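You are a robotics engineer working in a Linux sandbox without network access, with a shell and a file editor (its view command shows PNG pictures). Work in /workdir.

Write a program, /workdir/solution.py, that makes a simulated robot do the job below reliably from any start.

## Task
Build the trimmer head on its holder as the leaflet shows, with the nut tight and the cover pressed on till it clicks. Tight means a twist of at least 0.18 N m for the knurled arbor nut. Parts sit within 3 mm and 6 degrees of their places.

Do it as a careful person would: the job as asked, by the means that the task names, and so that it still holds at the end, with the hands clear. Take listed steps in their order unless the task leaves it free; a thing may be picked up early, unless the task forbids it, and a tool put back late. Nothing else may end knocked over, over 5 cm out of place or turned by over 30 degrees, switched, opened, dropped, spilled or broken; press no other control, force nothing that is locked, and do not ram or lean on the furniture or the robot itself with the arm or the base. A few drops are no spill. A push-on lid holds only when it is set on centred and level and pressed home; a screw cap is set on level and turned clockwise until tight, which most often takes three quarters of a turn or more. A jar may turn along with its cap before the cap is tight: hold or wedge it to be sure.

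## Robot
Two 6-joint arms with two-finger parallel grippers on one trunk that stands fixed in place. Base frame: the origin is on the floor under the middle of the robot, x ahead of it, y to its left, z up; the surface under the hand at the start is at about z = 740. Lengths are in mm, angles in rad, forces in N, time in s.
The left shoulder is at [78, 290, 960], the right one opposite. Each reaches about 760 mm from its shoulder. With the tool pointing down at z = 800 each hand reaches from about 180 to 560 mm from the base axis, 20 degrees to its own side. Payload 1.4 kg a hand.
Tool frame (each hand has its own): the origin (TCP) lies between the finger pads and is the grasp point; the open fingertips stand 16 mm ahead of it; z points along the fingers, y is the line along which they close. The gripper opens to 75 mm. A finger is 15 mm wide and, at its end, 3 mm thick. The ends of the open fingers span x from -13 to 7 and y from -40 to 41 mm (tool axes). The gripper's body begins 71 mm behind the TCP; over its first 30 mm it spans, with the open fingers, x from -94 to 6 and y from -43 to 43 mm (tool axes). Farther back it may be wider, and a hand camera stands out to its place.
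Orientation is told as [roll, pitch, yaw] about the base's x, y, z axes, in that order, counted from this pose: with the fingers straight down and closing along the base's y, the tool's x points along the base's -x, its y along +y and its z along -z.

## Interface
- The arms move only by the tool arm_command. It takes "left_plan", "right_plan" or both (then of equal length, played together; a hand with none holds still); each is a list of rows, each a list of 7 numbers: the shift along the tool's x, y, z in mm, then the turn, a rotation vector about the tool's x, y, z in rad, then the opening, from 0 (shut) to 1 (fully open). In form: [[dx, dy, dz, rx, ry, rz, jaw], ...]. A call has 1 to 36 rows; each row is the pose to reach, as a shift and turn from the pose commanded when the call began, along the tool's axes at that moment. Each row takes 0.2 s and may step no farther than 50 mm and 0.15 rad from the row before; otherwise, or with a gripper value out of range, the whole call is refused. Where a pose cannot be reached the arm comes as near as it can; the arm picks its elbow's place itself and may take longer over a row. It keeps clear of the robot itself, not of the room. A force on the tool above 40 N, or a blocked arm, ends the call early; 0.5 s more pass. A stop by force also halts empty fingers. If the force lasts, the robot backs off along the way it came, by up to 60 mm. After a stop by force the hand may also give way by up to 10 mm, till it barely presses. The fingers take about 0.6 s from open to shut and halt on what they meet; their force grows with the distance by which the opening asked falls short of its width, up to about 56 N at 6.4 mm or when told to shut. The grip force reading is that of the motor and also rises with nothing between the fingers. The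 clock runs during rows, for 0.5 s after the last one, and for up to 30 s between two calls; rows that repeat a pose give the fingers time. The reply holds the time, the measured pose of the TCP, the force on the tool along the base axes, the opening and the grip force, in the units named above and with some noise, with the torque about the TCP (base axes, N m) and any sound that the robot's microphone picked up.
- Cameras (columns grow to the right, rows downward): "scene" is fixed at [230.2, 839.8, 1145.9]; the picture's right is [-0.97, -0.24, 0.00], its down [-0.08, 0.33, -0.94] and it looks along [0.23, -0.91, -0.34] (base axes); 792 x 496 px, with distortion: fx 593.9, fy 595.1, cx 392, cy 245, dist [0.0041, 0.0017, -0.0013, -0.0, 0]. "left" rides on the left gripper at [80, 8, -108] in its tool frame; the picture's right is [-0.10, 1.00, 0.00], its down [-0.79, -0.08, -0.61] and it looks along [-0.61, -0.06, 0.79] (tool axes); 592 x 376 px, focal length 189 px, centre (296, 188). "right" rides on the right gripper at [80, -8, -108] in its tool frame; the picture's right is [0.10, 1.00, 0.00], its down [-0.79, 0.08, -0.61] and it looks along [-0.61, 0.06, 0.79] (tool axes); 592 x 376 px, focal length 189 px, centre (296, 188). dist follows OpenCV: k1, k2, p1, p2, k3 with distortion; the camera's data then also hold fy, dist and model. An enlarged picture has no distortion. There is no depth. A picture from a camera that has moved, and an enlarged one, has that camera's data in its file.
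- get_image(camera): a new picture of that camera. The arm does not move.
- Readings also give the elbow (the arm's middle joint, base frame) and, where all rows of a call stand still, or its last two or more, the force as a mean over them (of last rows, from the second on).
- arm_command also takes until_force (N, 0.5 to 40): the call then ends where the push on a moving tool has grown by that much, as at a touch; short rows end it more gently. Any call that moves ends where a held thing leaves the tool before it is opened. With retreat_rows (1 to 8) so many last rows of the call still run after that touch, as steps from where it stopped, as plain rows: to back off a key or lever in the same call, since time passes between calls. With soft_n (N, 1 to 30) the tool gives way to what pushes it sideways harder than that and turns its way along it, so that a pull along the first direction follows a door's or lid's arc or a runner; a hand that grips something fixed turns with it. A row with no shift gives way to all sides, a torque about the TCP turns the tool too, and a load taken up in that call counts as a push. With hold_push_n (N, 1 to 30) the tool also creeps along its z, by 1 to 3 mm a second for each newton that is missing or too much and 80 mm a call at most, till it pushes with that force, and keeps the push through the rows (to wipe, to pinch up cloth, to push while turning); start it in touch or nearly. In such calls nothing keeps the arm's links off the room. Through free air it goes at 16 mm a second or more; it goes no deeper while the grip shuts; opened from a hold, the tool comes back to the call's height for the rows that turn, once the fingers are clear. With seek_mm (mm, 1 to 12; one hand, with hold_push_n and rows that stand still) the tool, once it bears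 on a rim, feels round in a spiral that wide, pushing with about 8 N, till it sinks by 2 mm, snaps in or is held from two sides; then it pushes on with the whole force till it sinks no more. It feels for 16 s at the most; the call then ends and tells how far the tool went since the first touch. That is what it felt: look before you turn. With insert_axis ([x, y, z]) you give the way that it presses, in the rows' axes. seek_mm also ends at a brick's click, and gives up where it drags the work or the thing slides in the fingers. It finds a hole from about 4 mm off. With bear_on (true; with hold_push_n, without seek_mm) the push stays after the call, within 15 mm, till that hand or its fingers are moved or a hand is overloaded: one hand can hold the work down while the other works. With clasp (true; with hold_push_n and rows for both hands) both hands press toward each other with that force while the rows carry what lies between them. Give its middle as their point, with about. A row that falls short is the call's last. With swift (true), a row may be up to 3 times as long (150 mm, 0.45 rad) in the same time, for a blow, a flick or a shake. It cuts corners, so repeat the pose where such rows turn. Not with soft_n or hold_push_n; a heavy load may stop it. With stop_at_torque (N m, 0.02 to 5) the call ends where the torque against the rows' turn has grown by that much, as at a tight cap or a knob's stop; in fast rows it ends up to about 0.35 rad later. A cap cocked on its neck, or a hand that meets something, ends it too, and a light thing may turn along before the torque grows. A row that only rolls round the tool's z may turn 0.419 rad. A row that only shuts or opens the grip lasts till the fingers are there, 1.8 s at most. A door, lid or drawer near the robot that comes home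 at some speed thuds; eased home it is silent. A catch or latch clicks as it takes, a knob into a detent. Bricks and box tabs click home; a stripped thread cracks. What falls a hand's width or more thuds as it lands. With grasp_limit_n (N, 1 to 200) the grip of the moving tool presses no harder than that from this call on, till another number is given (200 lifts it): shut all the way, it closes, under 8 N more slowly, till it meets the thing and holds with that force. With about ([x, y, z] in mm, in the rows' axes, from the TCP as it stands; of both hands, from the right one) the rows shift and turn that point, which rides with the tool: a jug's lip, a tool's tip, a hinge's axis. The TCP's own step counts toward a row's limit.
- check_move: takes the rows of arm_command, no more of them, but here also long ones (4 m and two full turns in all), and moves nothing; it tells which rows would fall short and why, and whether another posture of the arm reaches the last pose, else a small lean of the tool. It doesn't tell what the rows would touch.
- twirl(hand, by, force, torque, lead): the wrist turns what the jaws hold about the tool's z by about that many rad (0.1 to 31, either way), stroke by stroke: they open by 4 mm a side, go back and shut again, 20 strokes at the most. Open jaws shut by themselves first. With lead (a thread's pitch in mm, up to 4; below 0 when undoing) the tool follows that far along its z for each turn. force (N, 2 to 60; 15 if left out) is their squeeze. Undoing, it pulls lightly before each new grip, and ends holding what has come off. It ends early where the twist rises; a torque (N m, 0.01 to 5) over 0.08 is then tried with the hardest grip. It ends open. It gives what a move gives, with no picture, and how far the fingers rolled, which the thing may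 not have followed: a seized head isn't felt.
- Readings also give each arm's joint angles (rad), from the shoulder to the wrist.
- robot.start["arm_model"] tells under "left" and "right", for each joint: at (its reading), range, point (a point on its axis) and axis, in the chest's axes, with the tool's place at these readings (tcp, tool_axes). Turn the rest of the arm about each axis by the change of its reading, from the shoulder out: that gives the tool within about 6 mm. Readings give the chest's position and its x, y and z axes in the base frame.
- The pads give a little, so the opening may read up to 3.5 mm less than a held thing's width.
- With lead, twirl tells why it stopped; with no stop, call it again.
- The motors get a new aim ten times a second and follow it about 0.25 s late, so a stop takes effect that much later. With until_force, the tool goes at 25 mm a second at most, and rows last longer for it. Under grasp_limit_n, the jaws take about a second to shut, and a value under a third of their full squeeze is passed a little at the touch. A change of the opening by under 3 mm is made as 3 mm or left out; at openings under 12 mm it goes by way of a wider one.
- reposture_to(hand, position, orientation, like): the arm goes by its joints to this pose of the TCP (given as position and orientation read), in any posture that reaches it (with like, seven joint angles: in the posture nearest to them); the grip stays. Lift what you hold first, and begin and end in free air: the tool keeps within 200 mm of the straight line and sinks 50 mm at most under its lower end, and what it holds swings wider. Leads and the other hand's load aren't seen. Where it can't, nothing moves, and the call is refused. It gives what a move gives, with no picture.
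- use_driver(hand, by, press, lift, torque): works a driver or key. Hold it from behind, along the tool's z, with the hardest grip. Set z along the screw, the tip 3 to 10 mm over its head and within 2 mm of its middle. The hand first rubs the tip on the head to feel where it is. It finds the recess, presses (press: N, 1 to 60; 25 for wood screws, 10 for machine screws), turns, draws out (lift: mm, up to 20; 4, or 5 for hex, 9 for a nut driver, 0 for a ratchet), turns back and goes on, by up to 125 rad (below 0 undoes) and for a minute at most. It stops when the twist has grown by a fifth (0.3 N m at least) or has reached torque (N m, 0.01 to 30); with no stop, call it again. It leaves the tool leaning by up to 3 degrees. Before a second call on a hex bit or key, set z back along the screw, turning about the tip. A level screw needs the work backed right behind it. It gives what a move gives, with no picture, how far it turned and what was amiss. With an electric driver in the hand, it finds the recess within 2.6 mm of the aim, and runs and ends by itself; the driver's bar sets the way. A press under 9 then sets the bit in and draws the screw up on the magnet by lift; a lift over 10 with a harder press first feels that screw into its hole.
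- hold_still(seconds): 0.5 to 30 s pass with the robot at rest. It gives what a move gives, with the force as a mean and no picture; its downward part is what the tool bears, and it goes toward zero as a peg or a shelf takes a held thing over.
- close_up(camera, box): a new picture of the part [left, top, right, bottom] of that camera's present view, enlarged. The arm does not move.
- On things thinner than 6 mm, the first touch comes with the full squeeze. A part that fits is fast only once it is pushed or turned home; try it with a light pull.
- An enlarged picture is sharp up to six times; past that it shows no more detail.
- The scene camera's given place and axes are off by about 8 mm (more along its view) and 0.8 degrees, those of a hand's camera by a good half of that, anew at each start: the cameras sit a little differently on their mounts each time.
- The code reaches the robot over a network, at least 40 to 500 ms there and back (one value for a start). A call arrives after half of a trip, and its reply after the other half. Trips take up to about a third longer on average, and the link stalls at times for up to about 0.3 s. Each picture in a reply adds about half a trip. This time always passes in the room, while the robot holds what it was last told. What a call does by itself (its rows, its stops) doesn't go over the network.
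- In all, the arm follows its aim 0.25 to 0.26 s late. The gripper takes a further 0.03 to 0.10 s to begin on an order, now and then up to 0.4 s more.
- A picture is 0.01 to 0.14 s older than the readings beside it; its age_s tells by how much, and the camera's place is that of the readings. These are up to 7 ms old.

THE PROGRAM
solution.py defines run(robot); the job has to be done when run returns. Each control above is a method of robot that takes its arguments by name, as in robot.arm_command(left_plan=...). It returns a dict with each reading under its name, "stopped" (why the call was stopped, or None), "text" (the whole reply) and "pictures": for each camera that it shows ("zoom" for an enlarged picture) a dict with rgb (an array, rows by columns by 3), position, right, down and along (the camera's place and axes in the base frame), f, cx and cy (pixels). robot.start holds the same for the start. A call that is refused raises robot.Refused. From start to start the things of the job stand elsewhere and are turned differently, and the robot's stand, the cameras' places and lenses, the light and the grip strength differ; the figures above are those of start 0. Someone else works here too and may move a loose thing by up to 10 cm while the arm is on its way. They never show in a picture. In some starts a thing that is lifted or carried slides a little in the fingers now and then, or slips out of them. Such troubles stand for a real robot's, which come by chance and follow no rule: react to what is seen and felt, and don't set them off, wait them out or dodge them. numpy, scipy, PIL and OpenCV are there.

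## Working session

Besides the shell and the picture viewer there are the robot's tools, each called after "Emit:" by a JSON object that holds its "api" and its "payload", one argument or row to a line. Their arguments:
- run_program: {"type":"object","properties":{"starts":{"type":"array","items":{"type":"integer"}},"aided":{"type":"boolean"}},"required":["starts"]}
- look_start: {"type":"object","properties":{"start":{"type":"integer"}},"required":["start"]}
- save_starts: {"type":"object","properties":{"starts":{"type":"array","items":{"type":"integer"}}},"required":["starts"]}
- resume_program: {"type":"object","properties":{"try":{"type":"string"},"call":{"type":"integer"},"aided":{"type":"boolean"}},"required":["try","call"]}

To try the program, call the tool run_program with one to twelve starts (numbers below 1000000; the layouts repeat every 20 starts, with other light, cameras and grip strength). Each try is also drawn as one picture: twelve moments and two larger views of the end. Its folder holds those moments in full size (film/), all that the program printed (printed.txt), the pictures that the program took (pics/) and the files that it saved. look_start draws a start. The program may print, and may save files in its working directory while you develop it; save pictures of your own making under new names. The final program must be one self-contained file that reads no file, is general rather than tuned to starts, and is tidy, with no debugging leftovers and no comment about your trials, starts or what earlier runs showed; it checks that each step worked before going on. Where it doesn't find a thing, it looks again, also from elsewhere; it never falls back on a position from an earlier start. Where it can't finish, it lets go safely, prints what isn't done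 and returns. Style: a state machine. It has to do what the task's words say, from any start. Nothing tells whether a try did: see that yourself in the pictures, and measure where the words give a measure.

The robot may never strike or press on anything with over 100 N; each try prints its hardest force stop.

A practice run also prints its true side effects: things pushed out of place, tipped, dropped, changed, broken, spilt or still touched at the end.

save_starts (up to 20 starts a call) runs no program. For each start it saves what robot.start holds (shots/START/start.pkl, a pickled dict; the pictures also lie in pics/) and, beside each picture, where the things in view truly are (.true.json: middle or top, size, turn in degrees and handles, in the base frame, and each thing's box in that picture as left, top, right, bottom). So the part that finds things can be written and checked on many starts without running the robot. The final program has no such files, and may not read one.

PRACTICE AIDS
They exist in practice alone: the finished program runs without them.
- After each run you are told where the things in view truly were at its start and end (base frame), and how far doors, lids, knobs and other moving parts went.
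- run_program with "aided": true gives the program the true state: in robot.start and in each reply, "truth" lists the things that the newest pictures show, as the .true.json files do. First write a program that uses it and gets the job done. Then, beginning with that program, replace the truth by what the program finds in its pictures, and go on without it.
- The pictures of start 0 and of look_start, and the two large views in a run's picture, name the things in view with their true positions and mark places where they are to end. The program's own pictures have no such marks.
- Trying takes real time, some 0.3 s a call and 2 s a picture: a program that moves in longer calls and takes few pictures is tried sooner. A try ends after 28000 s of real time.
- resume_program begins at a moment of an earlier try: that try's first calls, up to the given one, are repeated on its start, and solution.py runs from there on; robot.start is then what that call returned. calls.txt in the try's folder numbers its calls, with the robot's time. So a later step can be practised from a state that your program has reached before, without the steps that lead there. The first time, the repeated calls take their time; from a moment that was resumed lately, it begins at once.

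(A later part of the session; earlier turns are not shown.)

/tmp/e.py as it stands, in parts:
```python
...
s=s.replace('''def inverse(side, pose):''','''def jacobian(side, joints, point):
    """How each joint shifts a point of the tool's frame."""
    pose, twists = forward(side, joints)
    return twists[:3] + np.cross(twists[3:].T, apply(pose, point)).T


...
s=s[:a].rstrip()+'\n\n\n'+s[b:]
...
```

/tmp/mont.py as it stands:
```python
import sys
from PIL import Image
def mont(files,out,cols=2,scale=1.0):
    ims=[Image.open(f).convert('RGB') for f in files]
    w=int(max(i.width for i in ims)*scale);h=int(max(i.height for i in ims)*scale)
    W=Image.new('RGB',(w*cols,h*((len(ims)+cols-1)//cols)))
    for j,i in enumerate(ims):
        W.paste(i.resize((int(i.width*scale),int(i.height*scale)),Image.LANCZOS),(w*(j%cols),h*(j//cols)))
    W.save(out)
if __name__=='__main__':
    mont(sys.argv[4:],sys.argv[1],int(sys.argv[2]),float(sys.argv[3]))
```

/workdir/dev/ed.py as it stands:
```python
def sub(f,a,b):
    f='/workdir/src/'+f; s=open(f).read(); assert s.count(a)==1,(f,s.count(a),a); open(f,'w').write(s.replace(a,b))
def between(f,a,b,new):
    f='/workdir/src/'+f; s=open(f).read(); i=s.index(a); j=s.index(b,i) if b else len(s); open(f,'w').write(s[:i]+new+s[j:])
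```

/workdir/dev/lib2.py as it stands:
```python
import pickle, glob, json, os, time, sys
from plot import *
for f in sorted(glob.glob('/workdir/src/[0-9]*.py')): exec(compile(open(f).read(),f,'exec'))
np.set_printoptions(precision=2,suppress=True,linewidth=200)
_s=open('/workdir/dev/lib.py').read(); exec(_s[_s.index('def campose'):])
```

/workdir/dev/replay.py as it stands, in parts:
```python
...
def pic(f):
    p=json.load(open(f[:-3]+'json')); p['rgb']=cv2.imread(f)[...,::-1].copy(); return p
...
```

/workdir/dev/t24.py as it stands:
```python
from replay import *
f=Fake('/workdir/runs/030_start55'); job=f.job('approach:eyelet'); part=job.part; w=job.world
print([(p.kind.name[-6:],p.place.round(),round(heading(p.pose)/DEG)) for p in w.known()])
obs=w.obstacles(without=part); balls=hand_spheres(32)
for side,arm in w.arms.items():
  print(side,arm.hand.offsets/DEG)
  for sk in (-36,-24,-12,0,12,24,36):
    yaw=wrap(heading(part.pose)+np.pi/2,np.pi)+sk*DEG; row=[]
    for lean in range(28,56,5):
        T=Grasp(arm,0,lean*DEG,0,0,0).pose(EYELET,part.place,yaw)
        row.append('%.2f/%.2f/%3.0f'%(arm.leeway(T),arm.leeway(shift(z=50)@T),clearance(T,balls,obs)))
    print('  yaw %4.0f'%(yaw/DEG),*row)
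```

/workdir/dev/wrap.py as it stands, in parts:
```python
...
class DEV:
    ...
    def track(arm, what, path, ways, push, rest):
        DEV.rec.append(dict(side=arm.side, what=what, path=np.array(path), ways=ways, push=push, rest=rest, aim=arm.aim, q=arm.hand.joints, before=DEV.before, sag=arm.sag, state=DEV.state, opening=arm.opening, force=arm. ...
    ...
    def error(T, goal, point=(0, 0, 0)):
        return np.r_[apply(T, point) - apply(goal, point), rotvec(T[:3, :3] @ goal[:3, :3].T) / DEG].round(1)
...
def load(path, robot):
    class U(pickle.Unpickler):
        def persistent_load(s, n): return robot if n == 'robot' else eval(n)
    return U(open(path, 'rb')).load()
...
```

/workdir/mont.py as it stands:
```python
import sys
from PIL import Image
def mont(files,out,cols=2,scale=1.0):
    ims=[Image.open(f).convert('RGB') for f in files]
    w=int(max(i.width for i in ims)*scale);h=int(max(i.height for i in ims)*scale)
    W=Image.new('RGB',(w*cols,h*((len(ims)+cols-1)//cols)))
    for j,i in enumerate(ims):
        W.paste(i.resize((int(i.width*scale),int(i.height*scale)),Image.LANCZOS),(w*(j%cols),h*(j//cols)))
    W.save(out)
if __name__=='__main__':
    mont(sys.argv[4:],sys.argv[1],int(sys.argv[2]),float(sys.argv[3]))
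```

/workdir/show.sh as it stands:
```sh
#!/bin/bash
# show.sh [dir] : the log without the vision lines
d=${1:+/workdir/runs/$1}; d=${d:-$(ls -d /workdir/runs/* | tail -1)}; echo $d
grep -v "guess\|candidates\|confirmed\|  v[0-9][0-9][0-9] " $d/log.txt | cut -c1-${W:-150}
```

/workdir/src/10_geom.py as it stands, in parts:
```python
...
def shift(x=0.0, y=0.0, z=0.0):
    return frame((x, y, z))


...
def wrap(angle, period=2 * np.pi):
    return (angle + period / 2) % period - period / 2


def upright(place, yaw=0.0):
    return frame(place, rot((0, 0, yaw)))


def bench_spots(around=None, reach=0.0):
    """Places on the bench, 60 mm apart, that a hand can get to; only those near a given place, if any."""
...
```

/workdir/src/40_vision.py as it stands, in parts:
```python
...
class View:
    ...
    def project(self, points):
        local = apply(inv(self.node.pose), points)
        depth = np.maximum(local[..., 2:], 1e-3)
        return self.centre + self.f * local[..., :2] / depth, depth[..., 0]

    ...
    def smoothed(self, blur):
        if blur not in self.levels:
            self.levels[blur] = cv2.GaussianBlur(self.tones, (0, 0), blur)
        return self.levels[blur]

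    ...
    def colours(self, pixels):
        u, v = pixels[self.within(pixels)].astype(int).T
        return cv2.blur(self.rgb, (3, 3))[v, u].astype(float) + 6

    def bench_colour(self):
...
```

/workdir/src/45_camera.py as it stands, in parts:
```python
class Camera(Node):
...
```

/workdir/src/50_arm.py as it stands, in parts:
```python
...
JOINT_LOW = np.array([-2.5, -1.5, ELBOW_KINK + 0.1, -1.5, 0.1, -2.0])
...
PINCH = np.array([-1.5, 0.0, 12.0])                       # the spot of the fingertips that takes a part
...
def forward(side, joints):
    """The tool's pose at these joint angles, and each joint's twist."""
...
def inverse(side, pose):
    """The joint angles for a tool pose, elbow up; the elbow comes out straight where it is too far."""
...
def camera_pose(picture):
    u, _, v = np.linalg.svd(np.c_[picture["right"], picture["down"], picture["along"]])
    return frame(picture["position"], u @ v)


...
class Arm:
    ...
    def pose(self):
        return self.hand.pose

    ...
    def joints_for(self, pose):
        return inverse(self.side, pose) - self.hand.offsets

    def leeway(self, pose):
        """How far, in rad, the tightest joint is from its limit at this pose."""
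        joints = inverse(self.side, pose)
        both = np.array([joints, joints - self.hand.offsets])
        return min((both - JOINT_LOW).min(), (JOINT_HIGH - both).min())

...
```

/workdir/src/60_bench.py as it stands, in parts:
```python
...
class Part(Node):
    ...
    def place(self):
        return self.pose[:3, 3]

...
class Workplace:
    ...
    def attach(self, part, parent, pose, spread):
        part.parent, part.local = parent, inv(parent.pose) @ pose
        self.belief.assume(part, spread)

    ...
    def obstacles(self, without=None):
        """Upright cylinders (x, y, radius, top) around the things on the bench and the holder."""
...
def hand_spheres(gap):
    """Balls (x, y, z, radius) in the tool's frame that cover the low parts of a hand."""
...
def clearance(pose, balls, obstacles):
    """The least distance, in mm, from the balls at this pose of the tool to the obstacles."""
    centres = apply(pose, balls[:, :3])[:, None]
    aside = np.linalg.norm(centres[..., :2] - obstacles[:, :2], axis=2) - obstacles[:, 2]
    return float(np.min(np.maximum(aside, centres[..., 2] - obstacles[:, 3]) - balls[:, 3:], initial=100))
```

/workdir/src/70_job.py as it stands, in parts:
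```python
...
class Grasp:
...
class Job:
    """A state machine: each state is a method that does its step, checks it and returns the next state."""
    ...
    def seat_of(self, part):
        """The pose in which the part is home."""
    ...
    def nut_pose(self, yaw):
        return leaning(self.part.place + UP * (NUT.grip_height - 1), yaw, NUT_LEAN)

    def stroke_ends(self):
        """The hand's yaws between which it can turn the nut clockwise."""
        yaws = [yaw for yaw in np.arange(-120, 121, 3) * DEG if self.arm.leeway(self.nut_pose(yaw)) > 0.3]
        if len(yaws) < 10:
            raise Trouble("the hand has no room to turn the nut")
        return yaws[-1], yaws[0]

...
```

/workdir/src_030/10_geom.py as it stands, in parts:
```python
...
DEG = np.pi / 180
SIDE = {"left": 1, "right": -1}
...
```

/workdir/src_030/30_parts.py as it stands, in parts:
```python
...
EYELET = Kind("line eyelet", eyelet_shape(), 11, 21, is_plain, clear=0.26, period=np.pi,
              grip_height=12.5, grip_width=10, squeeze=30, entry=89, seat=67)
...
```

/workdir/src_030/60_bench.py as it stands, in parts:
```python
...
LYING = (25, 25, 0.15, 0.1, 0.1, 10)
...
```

```bash
cd /workdir && cat > /tmp/e4.py <<'EOF'
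from ed import *
sub('40_vision.py','        return cv2.blur(self.rgb, (3, 3))[v, u].astype(float) + 6\n','        return (self.smoothed(1.4)[v, u] / 16) ** 2\n')
EOF
PYTHONPATH=dev python /tmp/e4.py; cd dev; cat > t33.py <<'EOF'
from replay import *
for d in sorted(glob.glob('/workdir/runs/030_*'))[:7]:
    print(d[-2:],[Camera(c,p,camera_pose(p)).balance.round(2).tolist() for c in ('scene','left','right') for p in [pic(d+'/pics/000_%s.png'%c)]],[len(Camera(c,p,camera_pose(p)).whole.colours(Camera(c,p,camera_pose(p)).whole.project(bench_spots())[0])) for c in ('scene','left','right') for p in [pic(d+'/pics/000_%s.png'%c)]])
EOF
python t33.py; python t24.py 2>&1 | head -3; cat ../shots/15/pics/000_scene.true.json | head -c 1500; grep -h "guess" ../runs/030_*/log.txt | awk '{n=$4" "$5; s=$9; t=$13; if (s>0.3) {print n, t}}' | sort -k1,2 -k3n | awk '{k=$1" "$2; a[k]=a[k]" "$3; c[k]++} END{for(k in a){n=split(a[k],v," "); print k, n, v[1], v[int(n*0.05)+1], v[int(n/2)+1]}}'
```

```text
43 [[0.9399999976158142, 1.0, 1.0700000524520874], [0.7400000095367432, 1.090000033378601, 1.3799999952316284], [0.9800000190734863, 0.9900000095367432, 1.0399999618530273]] [141, 127, 141]
45 [[0.949999988079071, 0.9900000095367432, 1.059999942779541], [0.949999988079071, 1.0, 1.059999942779541], [0.9200000166893005, 1.0, 1.1100000143051147]] [134, 141, 121]
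46 [[0.9599999785423279, 0.9900000095367432, 1.0399999618530273], [0.9599999785423279, 1.0, 1.0399999618530273], [0.9800000190734863, 1.0, 1.0199999809265137]] [137, 139, 141]
47 [[0.9599999785423279, 0.9900000095367432, 1.0499999523162842], [0.9800000190734863, 0.9900000095367432, 1.0399999618530273], [0.949999988079071, 0.9900000095367432, 1.0700000524520874]] [140, 139, 121]
48 [[0.949999988079071, 1.0, 1.059999942779541], [0.9700000286102295, 0.9900000095367432, 1.0399999618530273], [0.9700000286102295, 0.9900000095367432, 1.0399999618530273]] [133, 121, 141]
49 [[0.949999988079071, 1.0199999809265137, 1.0399999618530273], [1.0, 1.0, 1.0], [1.0, 1.0, 1.0]] [133, 141, 127]
50 [[1.0, 0.9800000190734863, 1.0299999713897705], [0.9900000095367432, 0.9800000190734863, 1.0299999713897705], [0.9599999785423279, 0.9900000095367432, 1.059999942779541]] [131, 141, 141]
[('holder', array([549.,  -6., 738.]), 0), ('rd cup', array([549.,  -6., 776.]), -14), ('ousing', array([549.,  -6., 789.]), 90), ('or nut', array([550.,  -6., 793.]), -1), ('eyelet', array([632.,  69., 739.]), 104), ('eyelet', array([456.,  43., 739.]), -125), ('spring', array([402., -64., 739.]), 1), (' spool', array([ 402., -253.,  739.]), -2), (' cover', array([ 556., -290.,  739.]), 0)]
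left [ 0.56 -0.31  1.24 -1.67 -0.57 -4.39]
  yaw  -22 -0.12/-0.12/  3 0.44/0.37/  2 0.68/0.64/  2 0.86/0.83/  1 0.95/0.98/  1 0.97/1.09/  1
{"time_s": 0.0, "things": [{"name": "guard cup", "centre": [471.0, 155.0, 746.0], "size": [56.0, 56.0, 13.0], "yaw": -63.0, "tilt": 0, "foot_top_z": [740.0, 753.0], "box": [361, 332, 393, 351]}, {"name": "spool housing", "centre": [528.0, 281.0, 759.0], "size": [96.0, 96.0, 38.0], "yaw": -49.0, "tilt": 0, "foot_top_z": [740.0, 778.0], "box": [277, 330, 337, 375]}, {"name": "line eyelet", "centre": [633.0, 74.0, 751.0], "size": [10.0, 20.0, 22.0], "yaw": -76.0, "tilt": 0, "foot_top_z": [740.0, 761.0], "box": [322, 304, 332, 316]}, {"name": "line eyelet", "centre": [457.0, 47.0, 751.0], "size": [10.0, 20.0, 22.0], "yaw": -124.0, "tilt": 0, "foot_top_z": [740.0, 761.0], "box": [407, 315, 417, 329]}, {"name": "spool spring", "centre": [403.0, -60.0, 752.0], "size": [22.0, 21.0, 24.0], "yaw": -52.0, "tilt": 0, "foot_top_z": [740.0, 764.0], "box": [456, 302, 467, 318]}, {"name": "wound spool", "centre": [404.0, -249.0, 771.0], "size": [77.0, 77.0, 63.0], "yaw": -52.0, "tilt": 0, "foot_top_z": [740.0, 803.0], "box": [477, 263, 512, 296]}, {"name": "knurled arbor nut", "centre": [475.0, -124.0, 751.0], "size": [27.0, 27.0, 23.0], "yaw": -87.0, "tilt": 0, "foot_top_z": [740.0, 763.0], "box": [435, 289, 449, 303]}, {"name": "spool cover", "centre": [559.0, -286.0, 750.0], "size": [109.0, 109.0, 21.0], "yaw": -78.0, "tilt": 0, "foot_top_z": [740.0, 761.0], "box": [416, 265, 462, 283]}]}spool housing 72 0.37 0.89 0.92
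wound spool 42 0.12 0.13 0.27
spool spring 118 0.96 0.96 1.00
line eyelet 159 0.03 0.97 1.00
arbor nut 36 0.94 0.94 0.96
spool cover 40 0.91 0.96 0.98
guard cup 28 0.76 0.90 0.99
holder yaw 12 [541.98 [541.98 [552.23
```

```bash
cd /workdir && grep -n "confirmed\|  v0" runs/030_start55/log.txt | sed -n 1,22p | cut -c1-110; python mont.py /tmp/m.png 2 1.0 runs/030_start55/pics/$(ls runs/030_start55/pics | grep zoom.png | sed -n 17p) runs/030_start55/pics/$(ls runs/030_start55/pics | grep zoom.png | sed -n 20p) runs/030_start55/pics/$(ls runs/030_start55/pics | grep zoom.png | sed -n 23p) runs/030_start55/pics/000_left.png
```

```text
4:[8 3s]   v001 confirmed s:hold 100
7:[9 3s]   v002 confirmed s:spoo 100
14:[10 3s]   v003 confirmed s:hous 100
17:[11 3s]   v004 confirmed s:cove 100
20:[12 3s]   v005 confirmed s:cup 100
23:[13 3s]   v006 confirmed s:nut 100
30:[14 3s]   v007 confirmed s:spri 100
37:[15 3s]   v008 confirmed s:eyel 100
44:[16 3s]   v009 confirmed s:eyel 100
46:[18 50s]   v010  r:f 72,f 68
47:[20 50s]   v011  r:hold 44 | s:hold 52,f 79
48:[22 54s]   v012  r:f 70,f 66
49:[24 54s]   v013  r:hold 43 | s:hold 49,f 45,f 59
50:[28 66s]   v014  l:f 74,f 75
51:[30 66s]   v015  l:hold 49 | s:hold 51,f 52,f 65
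52:[32 70s]   v016  l:f 75,f 71
53:[34 70s]   v017  l:hold 44 | s:hold 49,f 47,f 61
58:[37 76s]   v018 confirmed l:cup 100
59:[39 76s]   v019  l:cup 49 | s:cup 43,f 64,f 57
61:[42 79s]   v020  l:cup 58 | s:cup 40,f 53,f 64
66:[49 91s]   v021  l:cup 44 | s:cup 46
69:[54 98s]   v022  l:hold 50,cup 59 | s:hold 45,cup 58
```

View /tmp/m.png

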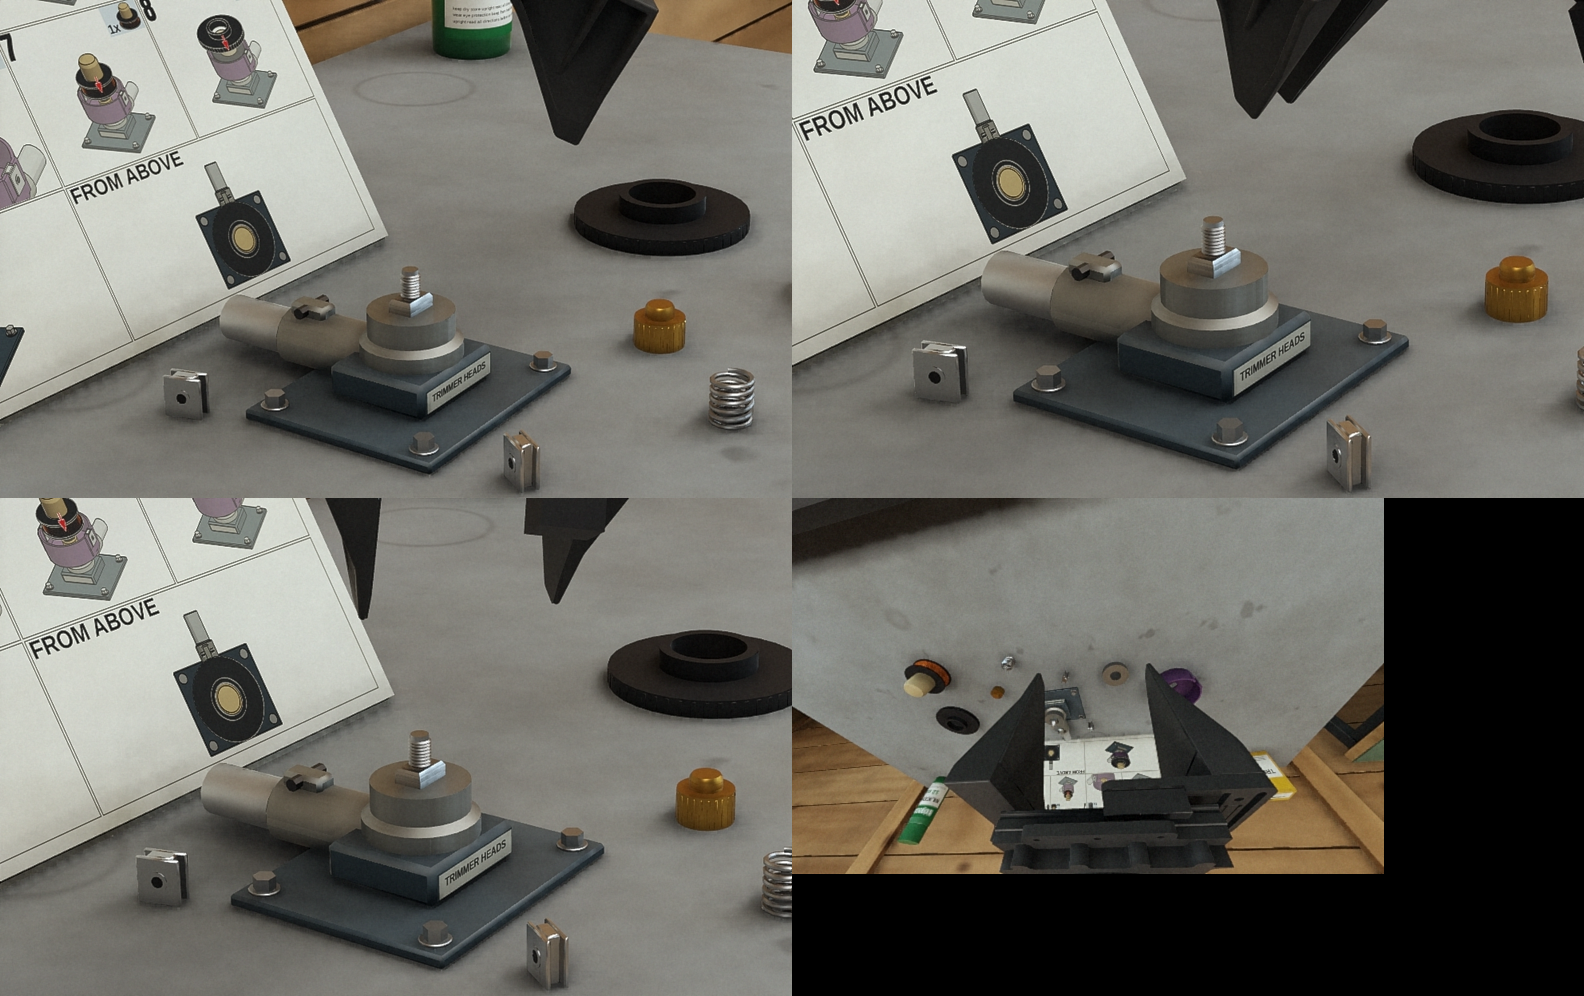

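```bash
cd /workdir && grep -h "plan line" runs/0{2[4-9],30}_*/log.txt | awk '{print $0}' | sed 's/.*eyelet//' | tr -d '[]' | awk '{print $6}' | sort -n | uniq -c | tr '\n' ' '; echo; for d in runs/030_* runs/029_*; do grep -A40 "SETBACK.*not where it was seen\|SETBACK.*gone from" $d/log.txt | grep -m2 "SETBACK\|guess" | cut -c1-130 | sed "s/^/${d: -2} /"; done
cat > dev/t34.py <<'EOF'
import os; os.environ['OMP_NUM_THREADS']='1'; os.environ['OPENBLAS_NUM_THREADS']='1'
from replay import *
def world_for(k):
    st=pickle.load(open('/workdir/shots/%d/start.pkl'%k,'rb'))
    class R: start=st; Refused=KeyError
    job=Job(R); w=job.world
    T=json.load(open('/workdir/shots/%d/pics/000_scene.true.json'%k))['things']; T=[t for t in T]
    w.attach(w.holder,w.bench,upright((550,0,740)),LYING)
    for p in w.parts:
        t=next((t for t in T if p.kind.name in t['name']),None)
        if t: T.remove(t); w.attach(p,w.bench,upright((*t['centre'][:2],740),t['yaw']*DEG),LYING)
    return job,T
if __name__=='__main__':
  for k in range(20):
    job,T=world_for(k); print(k,[(p.kind.name.split()[-1][:3],p.place[:2].astype(int).tolist()) for p in job.world.parts if p.parent],[(t['name'],t['centre'],t['size']) for t in T])
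EOF
cd dev; python t34.py | tr -d "'" | cut -c1-260
```

```text
      1 -18.       3 -12.      48 0. 
43 [77 130s] SETBACK the spool housing is not where it was seen
43 [85 138s]     guess wound spool yaw -1 support 0.55 evidence 176.2 tint 0.35 [ 473.95 -287.96  739.97]
48 [39 78s] SETBACK the guard cup is not where it was seen
48 [47 86s]     guess wound spool yaw -3 support 0.55 evidence 192.6 tint 0.20 [ 442.85 -276.57  739.98]
50 [121 224s] SETBACK the arbor nut is not where it was seen
50 [130 232s]     guess wound spool yaw 3 support 0.58 evidence 189.5 tint 0.27 [ 440.66 -295.16  739.81]
52 [114 203s] SETBACK the arbor nut is not where it was seen
52 [122 211s]     guess wound spool yaw 3 support 0.55 evidence 177.7 tint 0.28 [ 431.87 -231.07  739.93]
55 [76 138s] SETBACK the spool housing is not where it was seen
55 [86 146s]     guess wound spool yaw -2 support 0.55 evidence 181.3 tint 0.27 [ 405.27 -252.86  739.92]
0 [(cup, [448, 108]), (hou, [482, 333]), (nut, [415, -178]), (eye, [545, 173]), (eye, [665, 86]), (spr, [521, -133]), (spo, [449, -283]), (cov, [615, -283])] []
1 [(cup, [358, 84]), (hou, [411, 304]), (nut, [440, -165]), (eye, [471, 197]), (eye, [584, 145]), (spr, [421, -19]), (spo, [466, -265]), (cov, [673, -280])] []
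2 [(cup, [407, 183]), (hou, [432, 313]), (nut, [378, -30]), (eye, [575, 210]), (eye, [551, 107]), (spr, [527, -137]), (spo, [405, -234]), (cov, [556, -314])] []
3 [(cup, [376, 86]), (hou, [492, 307]), (nut, [391, -112]), (eye, [481, 178]), (eye, [589, 141]), (spr, [451, -39]), (spo, [465, -288]), (cov, [613, -312])] []
4 [(cup, [350, 112]), (hou, [471, 319]), (nut, [495, -195]), (eye, [591, 117]), (eye, [491, 94]), (spr, [464, -71]), (spo, [408, -275]), (cov, [615, -232])] []
5 [(cup, [374, 24]), (hou, [599, 334]), (nut, [468, -107]), (eye, [616, 210]), (eye, [456, 130]), (spr, [514, -123]), (spo, [411, -238]), (cov, [565, -266])] []
6 [(cup, [358, 92]), (hou, [486, 329]), (nut, [333, -24]), (eye, [582, 209]), (eye, [449, 121]), (spr, [437, -14]), (spo, [414, -276]), (cov, [648, -232])] []
7 [(cup, [473, 126]), (hou, [584, 273]), (nut, [413, -108]), (eye, [512, 194]), (eye, [596, 139]), (spr, [495, -137]), (spo, [428, -227]), (cov, [600, -324])] []
8 [(cup, [347, 98]), (hou, [401, 288]), (nut, [394, -84]), (eye, [463, 178]), (eye, [531, 168]), (spr, [454, -80]), (spo, [437, -281]), (cov, [602, -321])] []
9 [(cup, [470, 178]), (hou, [562, 313]), (nut, [456, -14]), (eye, [617, 176]), (eye, [426, 53]), (spr, [545, -142]), (spo, [423, -240]), (cov, [562, -240])] []
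10 [(cup, [343, 104]), (hou, [380, 270]), (nut, [444, -150]), (eye, [516, 155]), (eye, [463, 14]), (spr, [527, -124]), (spo, [446, -289]), (cov, [584, -290])] []
11 [(cup, [372, 78]), (hou, [441, 199]), (nut, [342, -50]), (eye, [457, 96]), (eye, [560, 163]), (spr, [598, -172]), (spo, [441, -261]), (cov, [704, -285])] []
12 [(cup, [423, 150]), (hou, [472, 309]), (nut, [459, -115]), (eye, [493, 161]), (eye, [570, 178]), (spr, [607, -111]), (spo, [438, -234]), (cov, [688, -281])] []
13 [(cup, [471, 180]), (hou, [428, 303]), (nut, [459, -51]), (eye, [455, 48]), (eye, [612, 107]), (spr, [542, -175]), (spo, [468, -269]), (cov, [608, -303])] []
14 [(cup, [435, 71]), (hou, [512, 280]), (nut, [408, -65]), (eye, [613, 104]), (eye, [453, 125]), (spr, [474, -133]), (spo, [452, -297]), (cov, [661, -278])] []
15 [(cup, [471, 155]), (hou, [528, 281]), (nut, [475, -124]), (eye, [633, 74]), (eye, [457, 47]), (spr, [403, -60]), (spo, [404, -249]), (cov, [559, -286])] []
16 [(cup, [425, 69]), (hou, [445, 237]), (nut, [431, -60]), (eye, [566, 157]), (eye, [510, 121]), (spr, [497, -144]), (spo, [470, -282]), (cov, [594, -339])] []
17 [(cup, [458, 147]), (hou, [503, 304]), (nut, [459, -124]), (eye, [431, 85]), (eye, [574, 122]), (spr, [569, -116]), (spo, [439, -229]), (cov, [591, -338])] []
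18 [(cup, [469, 146]), (hou, [565, 352]), (nut, [408, -97]), (eye, [464, 58]), (eye, [541, 125]), (spr, [512, -176]), (spo, [450, -296]), (cov, [624, -329])] []
19 [(cup, [396, 69]), (hou, [390, 273]), (nut, [365, -112]), (eye, [499, 136]), (eye, [428, 15]), (spr, [613, -156]), (spo, [411, -254]), (cov, [552, -278])] []
```

```bash
cd /workdir/dev && cat > t35.py <<'EOF'
from t34 import *
job,_=world_for(15); w=job.world
for p in w.parts[:3]: w.attach(p,w.holder,job.seat_of(p),LYING); job.todo.remove(p)
for p in w.parts[3:]: p.parent=None
obs=w.obstacles(); balls=hand_spheres(float(sys.argv[1])); yaws=np.arange(-120,121,6)
print('     ',*['%7d'%x for x in range(400,720,30)])
for y in range(220,-1,-30):
    row=[]
    for x in range(400,720,30):
        if abs(x-550)<68 and y<78 or (x>550 and x<680 and y<30): row.append('      -'); continue
        room=np.full(len(yaws),-99.)
        for arm,lean in product(w.arms.values(),np.arange(22,50,3)*DEG):
            for i,yaw in enumerate(yaws):
                T=Grasp(arm,0,lean,0,0,0).pose(EYELET,np.array([x,y,740.]),yaw*DEG)
                if min(arm.leeway(T),arm.leeway(shift(z=50)@T))>0.1: room[i]=max(room[i],clearance(T,balls,obs))
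        H=np.arange(0,180,6); best=np.array([room[np.abs(wrap(yaws-h,180))<=24].max() for h in H])
        row.append('%3d%%/%2d'%(100*(best<3).mean(),max(room.max(),-9)))
    print('%5d'%y,*row)
EOF
python t35.py 32
```

```text
          400     430     460     490     520     550     580     610     640     670     700
  220   0%/100   0%/100   0%/100   0%/100   0%/100   0%/100   0%/100   0%/100   0%/100  10%/100  23%/100
  190   0%/100   0%/100   0%/100   0%/100   0%/100   0%/100   0%/100   0%/98   3%/94  16%/99  26%/100
  160   0%/100   0%/98   0%/92   0%/84   0%/84   0%/86   0%/84   0%/81  10%/80  20%/82  30%/92
  130   0%/98   0%/85   0%/67   0%/56   0%/54   0%/57   0%/54   3%/51  16%/51  26%/55  36%/71
  100   0%/92   0%/67   0%/43   0%/28   0%/25   3%/28  16%/25  13%/21  20%/27  30%/42  40%/49
   70   0%/84   0%/56   0%/28       -       -       -       -       -  43%/10  36%/25  53%/26
   40   0%/80   0%/50   0%/21       -       -       -       -       -  63%/ 5 100%/ 2  70%/ 3
   10   0%/77   0%/48   0%/19       -       -       -       -       -       -       - 100%/-9
```

```bash
cd /workdir/dev && cat > t36.py <<'EOF'
from replay import *
for d in sorted(glob.glob('/workdir/runs/030_*')):
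    R=pickle.load(open(d+'/track.pkl','rb'))
    for side in SIDE:
        rs=[r for r in R if r['side']==side and r['what']=='follow' and r['rest']>=2 and r['push']==0 and r['opening']>0 and 'park' not in r['state']]
        if len(rs)<15: continue
        a=[];sd=[];bb=[]
        for j in range(6):
            sel=[r for r in rs if abs(r['ways'][-1][j])>0.95 and abs(r['q'][j]-r['before'][j])>0.03 and r['path'][-1][j]>JOINT_LOW[j]+0.05]
            w=np.array([np.sign(r['ways'][-1][j]) for r in sel]); lag=np.array([r['aim'][j]-r['q'][j] for r in sel])*1000
            if len(sel)<6 or abs(w.sum())==len(w): a.append(np.nan); sd.append(np.nan); bb.append(np.nan); continue
            p,m=np.median(lag[w>0]),np.median(lag[w<0]); a.append((p-m)/2); bb.append((p+m)/2); sd.append(np.std(lag-np.where(w>0,p,m)))
        print(d[-2:],side[0],len(rs),'trail',np.round(a,1),'bias',np.round(bb,1),'sd',np.round(sd,1))
EOF
python t36.py; cd ..; python dev/summ.py 030 | grep wind
```

```text
43 l 53 trail [ 5.1 13.  12.5  9.8  5.8  7.7] bias [-0.   2.  -2.6 -0.2  0.9 -0.5] sd [2.  4.  4.2 3.5 3.  2. ]
43 r 48 trail [ 3.4 13.5 11.2  7.9  5.9  6.4] bias [-0.6  0.6 -2.8  1.4 -1.2  0.4] sd [2.2 3.  3.6 3.7 1.8 1.9]
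45 l 23 trail [ 4.9 12.3  5.6  3.2  4.9  1.2] bias [ 0.5  4.9  9.5 -4.7  1.7 -6. ] sd [ 5.3  6.8 18.8  8.1  3.1  5.7]
45 r 77 trail [ 4.  11.7  6.8  8.1  8.8  7.1] bias [-0.   0.6  1.5 -2.6 -0.4  0.6] sd [ 2.7  7.  12.3  7.9  3.5  3. ]
46 l 49 trail [ 3.4 12.6 10.8  8.   8.4  7.2] bias [ 1.5  0.8 -3.9  2.3  1.5  0.6] sd [1.7 4.  9.5 6.6 3.4 2.4]
46 r 26 trail [ 1.8 12.1  4.6  6.   nan  nan] bias [ 0.1  1.1 -2.3  0.1  nan  nan] sd [0.9 3.5 9.5 8.1 nan nan]
47 l 55 trail [ 1.6 12.9 11.2  8.5  8.7  7.5] bias [ 2.8  2.8 -7.6  5.8  0.1  1. ] sd [ 1.1  3.5 10.   9.   3.1  2.9]
47 r 16 trail [ nan 11.  14.2 12.3  nan  nan] bias [ nan  0.5 -2.2  1.1  nan  nan] sd [nan 3.5 6.4 6.6 nan nan]
48 r 20 trail [ 5.8 10.5 10.8 11.4  5.2  5.1] bias [-1.3  2.7  0.5 -3.6 -1.   1.8] sd [3.4 3.6 4.7 6.  3.7 3. ]
49 l 20 trail [nan 9.3 7.  6.  nan nan] bias [ nan  3.7  0.9 -5.2  nan  nan] sd [nan 3.1 7.2 6.  nan nan]
49 r 53 trail [ 5.  10.8 12.5 11.1  8.8  7.6] bias [ 0.9  4.2 -2.8 -0.3  0.1  0.1] sd [1.4 5.2 9.6 5.5 3.7 2.3]
50 r 67 trail [ 5.1 12.5 14.3 11.8  7.5  6.8] bias [ 0.5  1.2 -8.   4.5  1.  -0.1] sd [ 2.8  7.  11.2  8.   5.4  2.8]
51 r 61 trail [ 3.3 14.  13.6 12.2  9.8  7.2] bias [-0.1  3.1 -5.1  2.4  0.9  0.5] sd [ 3.7  7.  12.7  8.5  4.6  3.4]
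52 l 55 trail [ 3.6 12.7 13.5 11.8  7.6  8.4] bias [ 0.8  3.8 -7.8  4.1  0.4 -0.3] sd [1.2 5.6 9.1 7.  3.3 2.9]
52 r 18 trail [ nan 10.4  5.7  7.   nan  5.5] bias [ nan  3.3 -0.9 -3.3  nan  1.2] sd [nan 3.8 7.4 4.3 nan 2. ]
53 l 20 trail [ nan 13.2  7.2  6.1  nan  nan] bias [ nan  0.6 -0.3 -1.2  nan  nan] sd [ nan  4.7 13.1  7.8  nan  nan]
53 r 61 trail [ 2.2 12.9 13.4 10.2  8.2  6.1] bias [-1.   0.1 -3.8  1.8  1.   0.8] sd [ 3.7  4.6 11.7  7.3  4.4  2.8]
54 l 52 trail [ 1.1 12.4 12.4  9.5  7.9  7.9] bias [ 1.9 -1.2 -5.5  5.8 -0.2 -1.3] sd [ 2.   7.6 11.2  7.5  3.5  3.1]
54 r 21 trail [ nan 11.2 15.3  9.2  nan  nan] bias [ nan  1.2 -6.5  0.4  nan  nan] sd [nan 4.3 6.5 5.5 nan nan]
55 r 39 trail [ 4.1 14.7 12.8  6.9  9.1  7.5] bias [-0.1  1.8 -1.6  2.8  0.5 -0. ] sd [0.8 3.8 7.7 5.3 2.7 2.6]
    wind [-6.6 -5.1 -7.7] [1.  2.  4.6] tq [0.22, 0.46, 0.27, 0.06, 0.4]
    wind [-1.5 -5.5 -2.2] [6.2 2.8 3.6] tq [0.27, 0.33, 0.21, 0.09, 0.39]
    wind [-2.4 -4.4 -4.4] [4.5 2.7 4.7] tq [0.24, 0.33, 0.55]
    wind [-2.6 -2.9 -1.9] [4.7 3.4 4.4] tq [0.27, 0.42, 0.17, 0.37]
    wind [-5.5 -8.3 -2.6] [7.  3.1 5.9] tq [0.23, 0.38, 0.25, 0.12, 0.47]
    wind [-3.2 -2.6 -2.1] [6.  5.3 4.3] tq [0.15, 0.27, 0.15, 0.38, 0.42]
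    wind [-1.3 -4.1 -6.1] [2.6 2.1 3.5] tq [0.07, 0.11, 0.04, 0.41, 0.4]
    wind [-3.  -2.5 -4.3] [5.1 4.9 2.7] tq [0.31, 0.36, 0.07, 0.26, 0.3]
    wind [-1.7 -5.2 -4.6] [4.  2.3 4.1] tq [0.14, 0.28, 0.11, 0.33, 0.34]
    wind [-3.  -3.5 -4.5] [4.9 3.2 7.1] tq [0.19, 0.39, 0.26, 0.04, 0.4]
```

```bash
cd /workdir && W=125 ./show.sh 029_start44 | sed -n '/start_thread/,/release:nut/p' | head -70; cd dev; cat > t37.py <<'EOF'
from replay import *
f=glob.glob('/workdir/runs/029_start44/s*.pkl')
for p in sorted(f):
    job,name,_,_=load(p,None)
    if name=='tighten':
        a=job.arm; print(a.side,a.hand.offsets/DEG,a.sag*1000,np.array(job.stroke_ends())/DEG)
        for yaw in np.linspace(*job.stroke_ends(),6): print(round(yaw/DEG),a.joints_for(job.nut_pose(yaw)),inverse(a.side,job.nut_pose(yaw)))
EOF
python t37.py
```

```text
[173 339s] == start_thread:nut
[174 344s]   wind [1.7 0.1 0.5 0.2 0.2 0.3] [-3.16 -4.25  1.25] 0.06 25.9
[174 344s] == screw:nut
[176 351s]   wind [-1.7 -0.8  2.2  0.  -0.4 -0.2] [-5.96 -2.12 -0.1 ] -0.05 40.9
[179 351s] watch h 63.7 [0.12 0.1 ] tilt 0.3 [-5.96 -2.12 -0.1 ]
[181 359s]   wind [-0.6 -1.8 -4.3 -0.1  1.   0.5] [-3.84 -4.95  0.14] 0.08 26.2
[183 366s]   wind [ 1.1 -0.4  1.6 -0.  -0.1  0. ] [-5.2  -2.02 -0.01] -0.04 40.9
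[185 373s]   wind [-0.7 -1.7 -1.4 -0.1  0.9  0.6] [-2.25 -4.06  0.05] 0.11 26.2
[187 379s]   wind [-0.4  0.7  0.7  0.1 -0.1 -0.2] [-5.96 -1.79  0.07] -0.04 40.9
[189 386s]   wind [ 0.4 -2.2 -4.8 -0.1  0.5  0.2] [-2.57 -5.07 -0.01] 0.07 26.2
[191 393s]   wind [-1.1  1.2  0.6  0.1 -0.   0.3] [-4.42 -1.2  -0.31] -0.03 40.9
[193 400s]   wind [ 0.7 -2.2 -5.3  0.   0.9  0.3] [-3.06 -4.93  0.04] 0.04 26.2
[195 406s]   wind [ 0.3  0.2  0.8 -0.2  0.   0.1] [-5.81 -1.85 -0.58] -0.03 40.9
[197 413s]   wind [-0.5 -2.  -4.2 -0.4  0.3  0.2] [-1.33 -3.34  0.  ] 0.08 26.2
[199 420s]   wind [-2.6  1.1 -0.2  0.  -0.1  0.3] [-6.31 -2.15 -0.31] -0.08 40.9
[202 420s] watch h 61.2 [0.15 0.05] tilt 0.3 [-6.31 -2.15 -0.31]
[204 428s]   wind [ 1.6 -2.3 -2.8 -0.4  0.4 -0.4] [-3.37 -5.21  0.2 ] 0.04 26.2
[206 435s]   wind [-1.5  0.3 -0.9 -0.2  0.2 -0. ] [-5.43 -1.74 -0.16] -0.03 40.9
[208 442s]   wind [-0.  -2.1 -3.4 -0.1  0.7  0.2] [-1.27 -2.78  0.41] 0.07 26.2
[210 449s]   wind [-1.7  1.  -0.6  0.1  0.3  0.2] [-4.8  -1.4   0.52] -0.05 40.9
[212 456s]   wind [-0.1 -2.7 -3.7 -0.4  0.4  0.2] [-3.09 -4.26  0.37] 0.05 26.2
[214 463s]   wind [-1.8  0.2 -1.6 -0.2  0.1 -0.1] [-4.55 -0.88 -0.23] -0.04 40.9
[216 470s]   wind [-0.8 -2.1 -7.4 -0.2  0.9  0.1] [-2.92 -5.12  0.13] 0.06 26.2
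[218 476s]   wind [-2.2  0.1 -3.2 -0.3  0.3  0.3] [-5.9  -2.34  0.31] -0.05 40.9
[221 488s]    settle 3 h -0.8 [-1.03 -0.3 ] [  1.62   6.76 -11.66   9.02  -0.18   0.83]
[223 495s]   wind [-0.9 -1.5 -5.5 -0.2  0.9 -0.3] [-3.5  -5.12 -0.13] 0.03 26.2
[225 502s]   wind [-0.4 -0.   1.2  0.   0.1  0. ] [-6.42 -2.   -0.28] -0.02 40.9
[228 502s] watch h 58.7 [ 0.21 -0.08] tilt 0.5 [-6.42 -2.   -0.28]
[230 510s]   wind [ 2.1  0.6 -1.9  0.9 -0.3 -0.1] [-3.43 -4.85  0.12] 0.08 26.2
[232 517s]   wind [ 0.4  0.3  0.9  0.1  0.  -0.2] [-6.16 -2.13 -0.37] -0.04 41.3
[234 524s]   wind [ 2.7  0.9 -0.7  0.4 -0.6 -0.2] [-2.86 -4.93  0.37] 0.06 26.2
[236 531s]   wind [-0.1  0.5  1.2 -0.2 -0.   0.1] [-4.84 -1.85 -0.1 ] -0.01 41.3
[238 538s]   wind [ 2.9  1.2 -0.5  0.7 -0.4 -0.3] [-2.85 -4.57  0.2 ] 0.05 26.2
[240 544s]   wind [-1.5  0.4  0.4 -0.1  0.1  0.1] [-5.77 -1.94 -0.28] -0.04 41.3
[242 552s]   wind [ 4.   1.  -2.4  0.7 -0.3 -0.4] [-2.89 -4.74  0.27] 0.08 26.2
[244 558s]   wind [ 0.4  1.   0.1 -0.2 -0.   0. ] [-6.23 -1.8  -0.39] -0.01 41.3
[246 565s]   wind [ 2.1  0.6 -2.8  0.6 -0.4 -0.1] [-2.91 -4.61  0.38] 0.06 26.2
[248 572s]   wind [-0.5  1.   2.   0.1 -0.1  0. ] [-5.39 -2.03 -0.07] 0.0 41.3
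[251 572s] watch h 56.3 [0.2  0.07] tilt 0.4 [-5.39 -2.03 -0.07]
[253 580s]   wind [-1.6 -2.9 -5.1 -0.4  1.3  0.2] [-4.13 -5.43  0.15] 0.05 26.2
[255 587s]   wind [-0.1  1.4  0.2  0.1 -0.   0.5] [-5.9  -1.94 -0.23] -0.03 40.9
[257 594s]   wind [-2.  -4.2 -5.6 -0.6  0.6  0.2] [-2.85 -4.6  -0.02] 0.09 26.2
[259 601s]   wind [-0.   1.4 -1.  -0.2 -0.1  0.1] [-6.05 -2.1  -0.23] -0.02 40.9
[262 601s] watch h 55.2 [0.09 0.05] tilt 0.5 [-6.05 -2.1  -0.23]
[262 601s] == tighten:nut
[263 604s]   wind [-5.8  2.9 -5.4 -0.1  0.6  0.6] [3.87 1.65 0.07] -0.02 40.9
[264 606s]   wind [-6.7  2.9 -6.1  0.1  1.3  0.5] [ 4.31  2.02 -0.16] 0.02 40.9
[265 608s]   wind [-8.2  2.5 -8.4 -0.1  1.5  0.6] [ 3.77  2.05 -0.12] 0.04 40.9
[266 610s]   wind [-7.5  1.1 -8.7 -0.3  1.5  0.7] [1.78 1.29 0.22] 0.05 40.9
[267 612s]   wind [-5.7 -0.2 -8.4 -0.3  1.1  0.4] [ 2.95  1.53 -0.87] 0.05 40.9
[268 614s]   wind [-4.6 -0.2 -5.4 -0.3  0.8  0.1] [-2.32 -1.78 -0.28] 0.03 40.9
[269 616s]   wind [-3.1  0.7 -2.6 -0.1  0.1  0.3] [-1.43 -1.61 -0.06] 0.04 40.9
[270 618s]   wind [-2.2  1.8 -0.3  0.  -0.   0.4] [-3.64 -3.11 -0.01] 0.06 40.9
[271 620s]   wind [-2.9  1.7 -0.2  0.1  0.1  0.3] [-3.55 -3.12 -0.1 ] 0.07 40.9
[272 622s]   wind [-2.3  2.  -1.   0.1  0.2  0.5] [-4.36 -4.15 -0.23] 0.01 40.9
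[273 624s]   wind [-2.1  0.5 -0.4  0.1  0.3  0.3] [-4.46 -4.95 -0.04] 0.02 40.9
[275 631s]   wind [-3.4  0.9 -1.1 -0.1  0.3  0.2] [-5.74 -1.94 -0.54] -0.05 40.9
[276 634s]   reply: ['stops so far: 1, the hardest at 40 N', 'stopped in row 16 (right hand): the force on the tool passed it
[276 634s] SETBACK stopped in row 16 (right hand): the force on the tool passed its limit at 40 N (the readings are from afte
[276 634s] == recover:nut
[277 636s]   reply: ['stops so far: 1, the hardest at 40 N']
[278 637s]   reply: ['stops so far: 1, the hardest at 40 N']
[279 642s]   reply: ['stops so far: 1, the hardest at 40 N']
[280 644s]   reply: ['stops so far: 1, the hardest at 40 N']
[280 644s] == retake:nut
[281 649s]   reply: ['stops so far: 1, the hardest at 40 N']
[284 649s] watch h 55.4 [0.23 0.22] tilt 0.2 [-6.22 -4.32 -1.52]
[285 653s]   reply: ['stops so far: 1, the hardest at 40 N']
[285 653s] == screw:nut
[286 655s]   reply: ['stops so far: 1, the hardest at 40 N']
```

```bash
cd /workdir/dev; cat > t37.py <<'EOF'
from replay import *
for k in sys.argv[1:]:
    R=pickle.load(open('/workdir/runs/030_start%s/track.pkl'%k,'rb'))
    rs=[r for r in R if r['state'] in('tighten:nut','screw:nut')]
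    i=[n for n,r in enumerate(rs) if r['state']=='tighten:nut'][0]
    for r in rs[i-4:i+13]:
        g=r['path'][-1]; e=DEV.error(forward(r['side'],r['q'])[0],forward(r['side'],g)[0],PINCH)
        print(k,r['side'][0],r['what'][0],int(r['opening']),'q',g.round(2),'way',(r['ways'][-1].round().astype(int) if r['ways'] is not None else ''),'err',((r['q']-g)*1000).round().astype(int),'sag',(r['sag']*1000).round().astype(int),e[:3])
EOF
python t37.py 43 49
```

```text
Traceback (most recent call last):
  File "/workdir/dev/t37.py", line 5, in <module>
    i=[n for n,r in enumerate(rs) if r['state']=='tighten:nut'][0]
      ~~~~~~~~~~~~~~~~~~~~~~~~~~~~~~~~~~~~~~~~~~~~~~~~~~~~~~~~~^^^
IndexError: list index out of range
```

```bash
cd /workdir/dev; python t37.py 45 50
```

```text
45 r f 0 q [0.7  1.2  0.63 0.97 2.19 1.11] way [ 1  1 -1  1  1  1] err [-2  3 -1 14  1 -3] sag [ 3  3  3 -2 -2  0] [-2.1 -3.2 -2.1]
45 r f 41 q [ 0.45  1.19  0.65  0.95  1.   -1.11] way [-1  1 -1  1 -1 -1] err [-1  3 -7  2 -2  2] sag [ 3  3  3 -2 -2  0] [0.6 0.3 0.7]
45 r f 0 q [0.7  1.2  0.63 0.96 2.19 1.11] way [ 1  1 -1  1  1  1] err [ 1 -7 12 10  3 -7] sag [ 3  1  6 -3 -1 -1] [-3.3 -3.  -0.3]
45 r f 41 q [ 0.45  1.19  0.65  0.95  1.   -1.11] way [-1  1 -1  1 -1 -1] err [  2   7 -16  14   2  -3] sag [ 3  1  6 -3 -1 -1] [-0.5  0.3  0. ]
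45 r f 41 q [ 0.47  1.05  0.92  0.7   1.06 -0.9 ] way [ 1 -1  1 -1  1  1] err [  5  11  -5   5 -10  -5] sag [ 3 -2 13 -8 -2  0] [-3.8  3.1 -4.9]
45 r f 41 q [ 0.48  0.97  1.09  0.52  1.14 -0.7 ] way [ 1 -1  1 -1  1  1] err [ 2 10 -3  6 -9 -2] sag [ 3 -2 13 -8 -2  0] [-3.1  1.5 -4.8]
45 r f 41 q [ 0.5   0.92  1.2   0.39  1.24 -0.52] way [ 1 -1  1 -1  1  1] err [ 2  6  4  0 -7 -4] sag [ 3 -2 13 -8 -2  0] [-3.1  1.  -4.8]
45 r f 41 q [ 0.52  0.88  1.28  0.3   1.35 -0.35] way [ 1 -1  1 -1  1  1] err [  4  -1  18 -11  -1  -3] sag [ 3 -2 13 -8 -2  0] [-3.8  0.5 -4.7]
45 r f 41 q [ 0.55  0.86  1.33  0.24  1.46 -0.18] way [ 1 -1  1 -1  1  1] err [ 2  5  4  6 -7 -2] sag [ 3 -2 13 -8 -2  0] [-4.3  0.3 -5.4]
45 r f 41 q [ 0.57  0.85  1.34  0.22  1.58 -0.02] way [ 1 -1  1 -1  1  1] err [ 6  6  7 -8 -2  3] sag [ 3 -2 13 -8 -2  0] [-3.3  2.5 -5.1]
45 r f 41 q [0.6  0.86 1.33 0.23 1.7  0.14] way [ 1  1 -1  1  1  1] err [  8   3  12 -10   2  -2] sag [ 3 -2 13 -8 -2  0] [-4.   2.5 -4.9]
45 r f 41 q [0.62 0.87 1.29 0.28 1.82 0.3 ] way [ 1  1 -1  1  1  1] err [  6  -7  17 -16   0  -4] sag [ 3 -2 13 -8 -2  0] [-2.7  2.3 -0.3]
45 r f 41 q [0.64 0.91 1.22 0.36 1.93 0.48] way [ 1  1 -1  1  1  1] err [  6  -9  25 -16  -6  -2] sag [ 3 -2 13 -8 -2  0] [-4.4  1.9 -1.9]
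45 r f 41 q [0.66 0.96 1.12 0.48 2.03 0.66] way [ 1  1 -1  1  1  1] err [ 7 -7 15 -8 -1 -2] sag [ 3 -2 13 -8 -2  0] [-3.5  2.3 -0.3]
45 r f 41 q [0.68 1.03 0.97 0.65 2.11 0.85] way [ 1  1 -1  1  1  1] err [ 6 -4  9 -4  0 -1] sag [ 3 -2 13 -8 -2  0] [-2.8  2.4 -0.5]
45 r f 41 q [0.69 1.15 0.74 0.88 2.18 1.05] way [ 1  1 -1  1  1  1] err [ 5  1 -1  1 -5 -1] sag [ 3 -2 13 -8 -2  0] [-2.   2.9 -0.6]
45 r f 41 q [ 0.45  1.19  0.65  0.95  1.   -1.1 ] way [-1  1 -1  1 -1 -1] err [ 0 -1  2  0 -3  0] sag [ 3 -2 13 -8 -2  0] [-0.5  0.  -0. ]
50 r f 0 q [0.66 1.19 0.64 0.99 2.07 1.05] way [ 1  1 -1  1  1  1] err [  3   3 -10  -6   9   3] sag [  3   7 -10   4   1   1] [2.5 2.5 2.3]
50 r f 41 q [ 0.42  1.18  0.67  0.96  0.9  -1.11] way [-1  1 -1  1 -1 -1] err [  2 -13  22 -16   8   5] sag [  3   7 -10   4   1   1] [ 0.1 -0.2  0.5]
50 r f 0 q [0.66 1.19 0.65 0.99 2.07 1.05] way [ 1  1 -1  1  1  1] err [  0  -6  10 -26  18   0] sag [  2  12 -18  11  -2  -1] [5.4 0.2 2.9]
50 r f 41 q [ 0.42  1.18  0.67  0.96  0.9  -1.11] way [-1  1 -1  1 -1 -1] err [-1  1 -3  1  0  5] sag [  2  12 -18  11  -2  -1] [ 0.5 -0.5  0.4]
50 r f 41 q [ 0.43  1.07  0.89  0.74  0.96 -0.9 ] way [ 1 -1  1 -1  1  1] err [  3  20 -32  22  -8  -5] sag [  3  12 -17  10  -2  -3] [-0.8  2.8 -1.8]
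50 r f 41 q [ 0.45  1.    1.04  0.57  1.05 -0.71] way [ 1 -1  1 -1  1  1] err [  4  14 -20  11  -6  -2] sag [  3  12 -17  10  -2  -3] [-0.6  3.4 -1.6]
50 r f 41 q [ 0.47  0.95  1.15  0.45  1.14 -0.53] way [ 1 -1  1 -1  1  1] err [  3  14 -23  19  -6  -3] sag [  3  12 -17  10  -2  -3] [-1.   2.4 -1.6]
50 r f 41 q [ 0.49  0.91  1.22  0.36  1.25 -0.36] way [ 1 -1  1 -1  1  1] err [  2   8 -11   7  -4  -1] sag [  3  12 -17  10  -2  -3] [-0.4  1.8 -1.1]
50 r f 41 q [ 0.52  0.9   1.26  0.31  1.37 -0.19] way [ 1 -1  1 -1  1  1] err [ -1  12 -21  15  -9  -1] sag [  3  12 -17  10  -2  -3] [ 0.5  1.6 -0.8]
50 r f 41 q [ 0.54  0.89  1.27  0.3   1.49 -0.03] way [ 1  0  1 -1  1  1] err [  1  12 -22  14  -5  -1] sag [  3  12 -17  10  -2  -3] [ 1.1  2.  -0.4]
50 r f 41 q [0.57 0.9  1.26 0.32 1.61 0.13] way [ 1  1 -1  1  1  1] err [  3   8 -16  10   1  -6] sag [  3  12 -17  10  -2  -3] [0.8 1.9 0.1]
50 r f 41 q [0.59 0.92 1.22 0.37 1.72 0.29] way [ 1  1 -1  1  1  1] err [ 2  4 -6 -3  8 -2] sag [  3  12 -17  10  -2  -3] [2.  0.7 0.5]
50 r f 41 q [0.62 0.95 1.14 0.46 1.83 0.47] way [ 1  1 -1  1  1  1] err [ 0  1 -8  6  9 -6] sag [  3  12 -17  10  -2  -3] [ 1.5 -1.3  1.6]
50 r f 41 q [0.64 1.   1.03 0.59 1.93 0.65] way [ 1  1 -1  1  1  1] err [-1 -1 -7  7 10 -6] sag [  3  12 -17  10  -2  -3] [ 1.6 -1.9  2.8]
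50 r f 41 q [0.65 1.08 0.88 0.76 2.01 0.84] way [ 1  1 -1  1  1  1] err [-3 -6  2 -1  5 -8] sag [  3  12 -17  10  -2  -3] [ 1.6 -2.1  3. ]
50 r f 41 q [ 0.42  1.19  0.66  0.97  0.9  -1.11] way [-1  1 -1  1 -1 -1] err [ 0 -9 17 -6 -2 -1] sag [  3  12 -17  10  -2  -3] [-1.6 -0.3  0.1]
50 r f 0 q [ 0.43  1.07  0.89  0.74  0.96 -0.9 ] way [ 1 -1  1 -1  1  1] err [ -1   8 -23  46   5 -15] sag [  2  15 -20  13  -2  -3] [-3.4 -3.6 -0.6]
```

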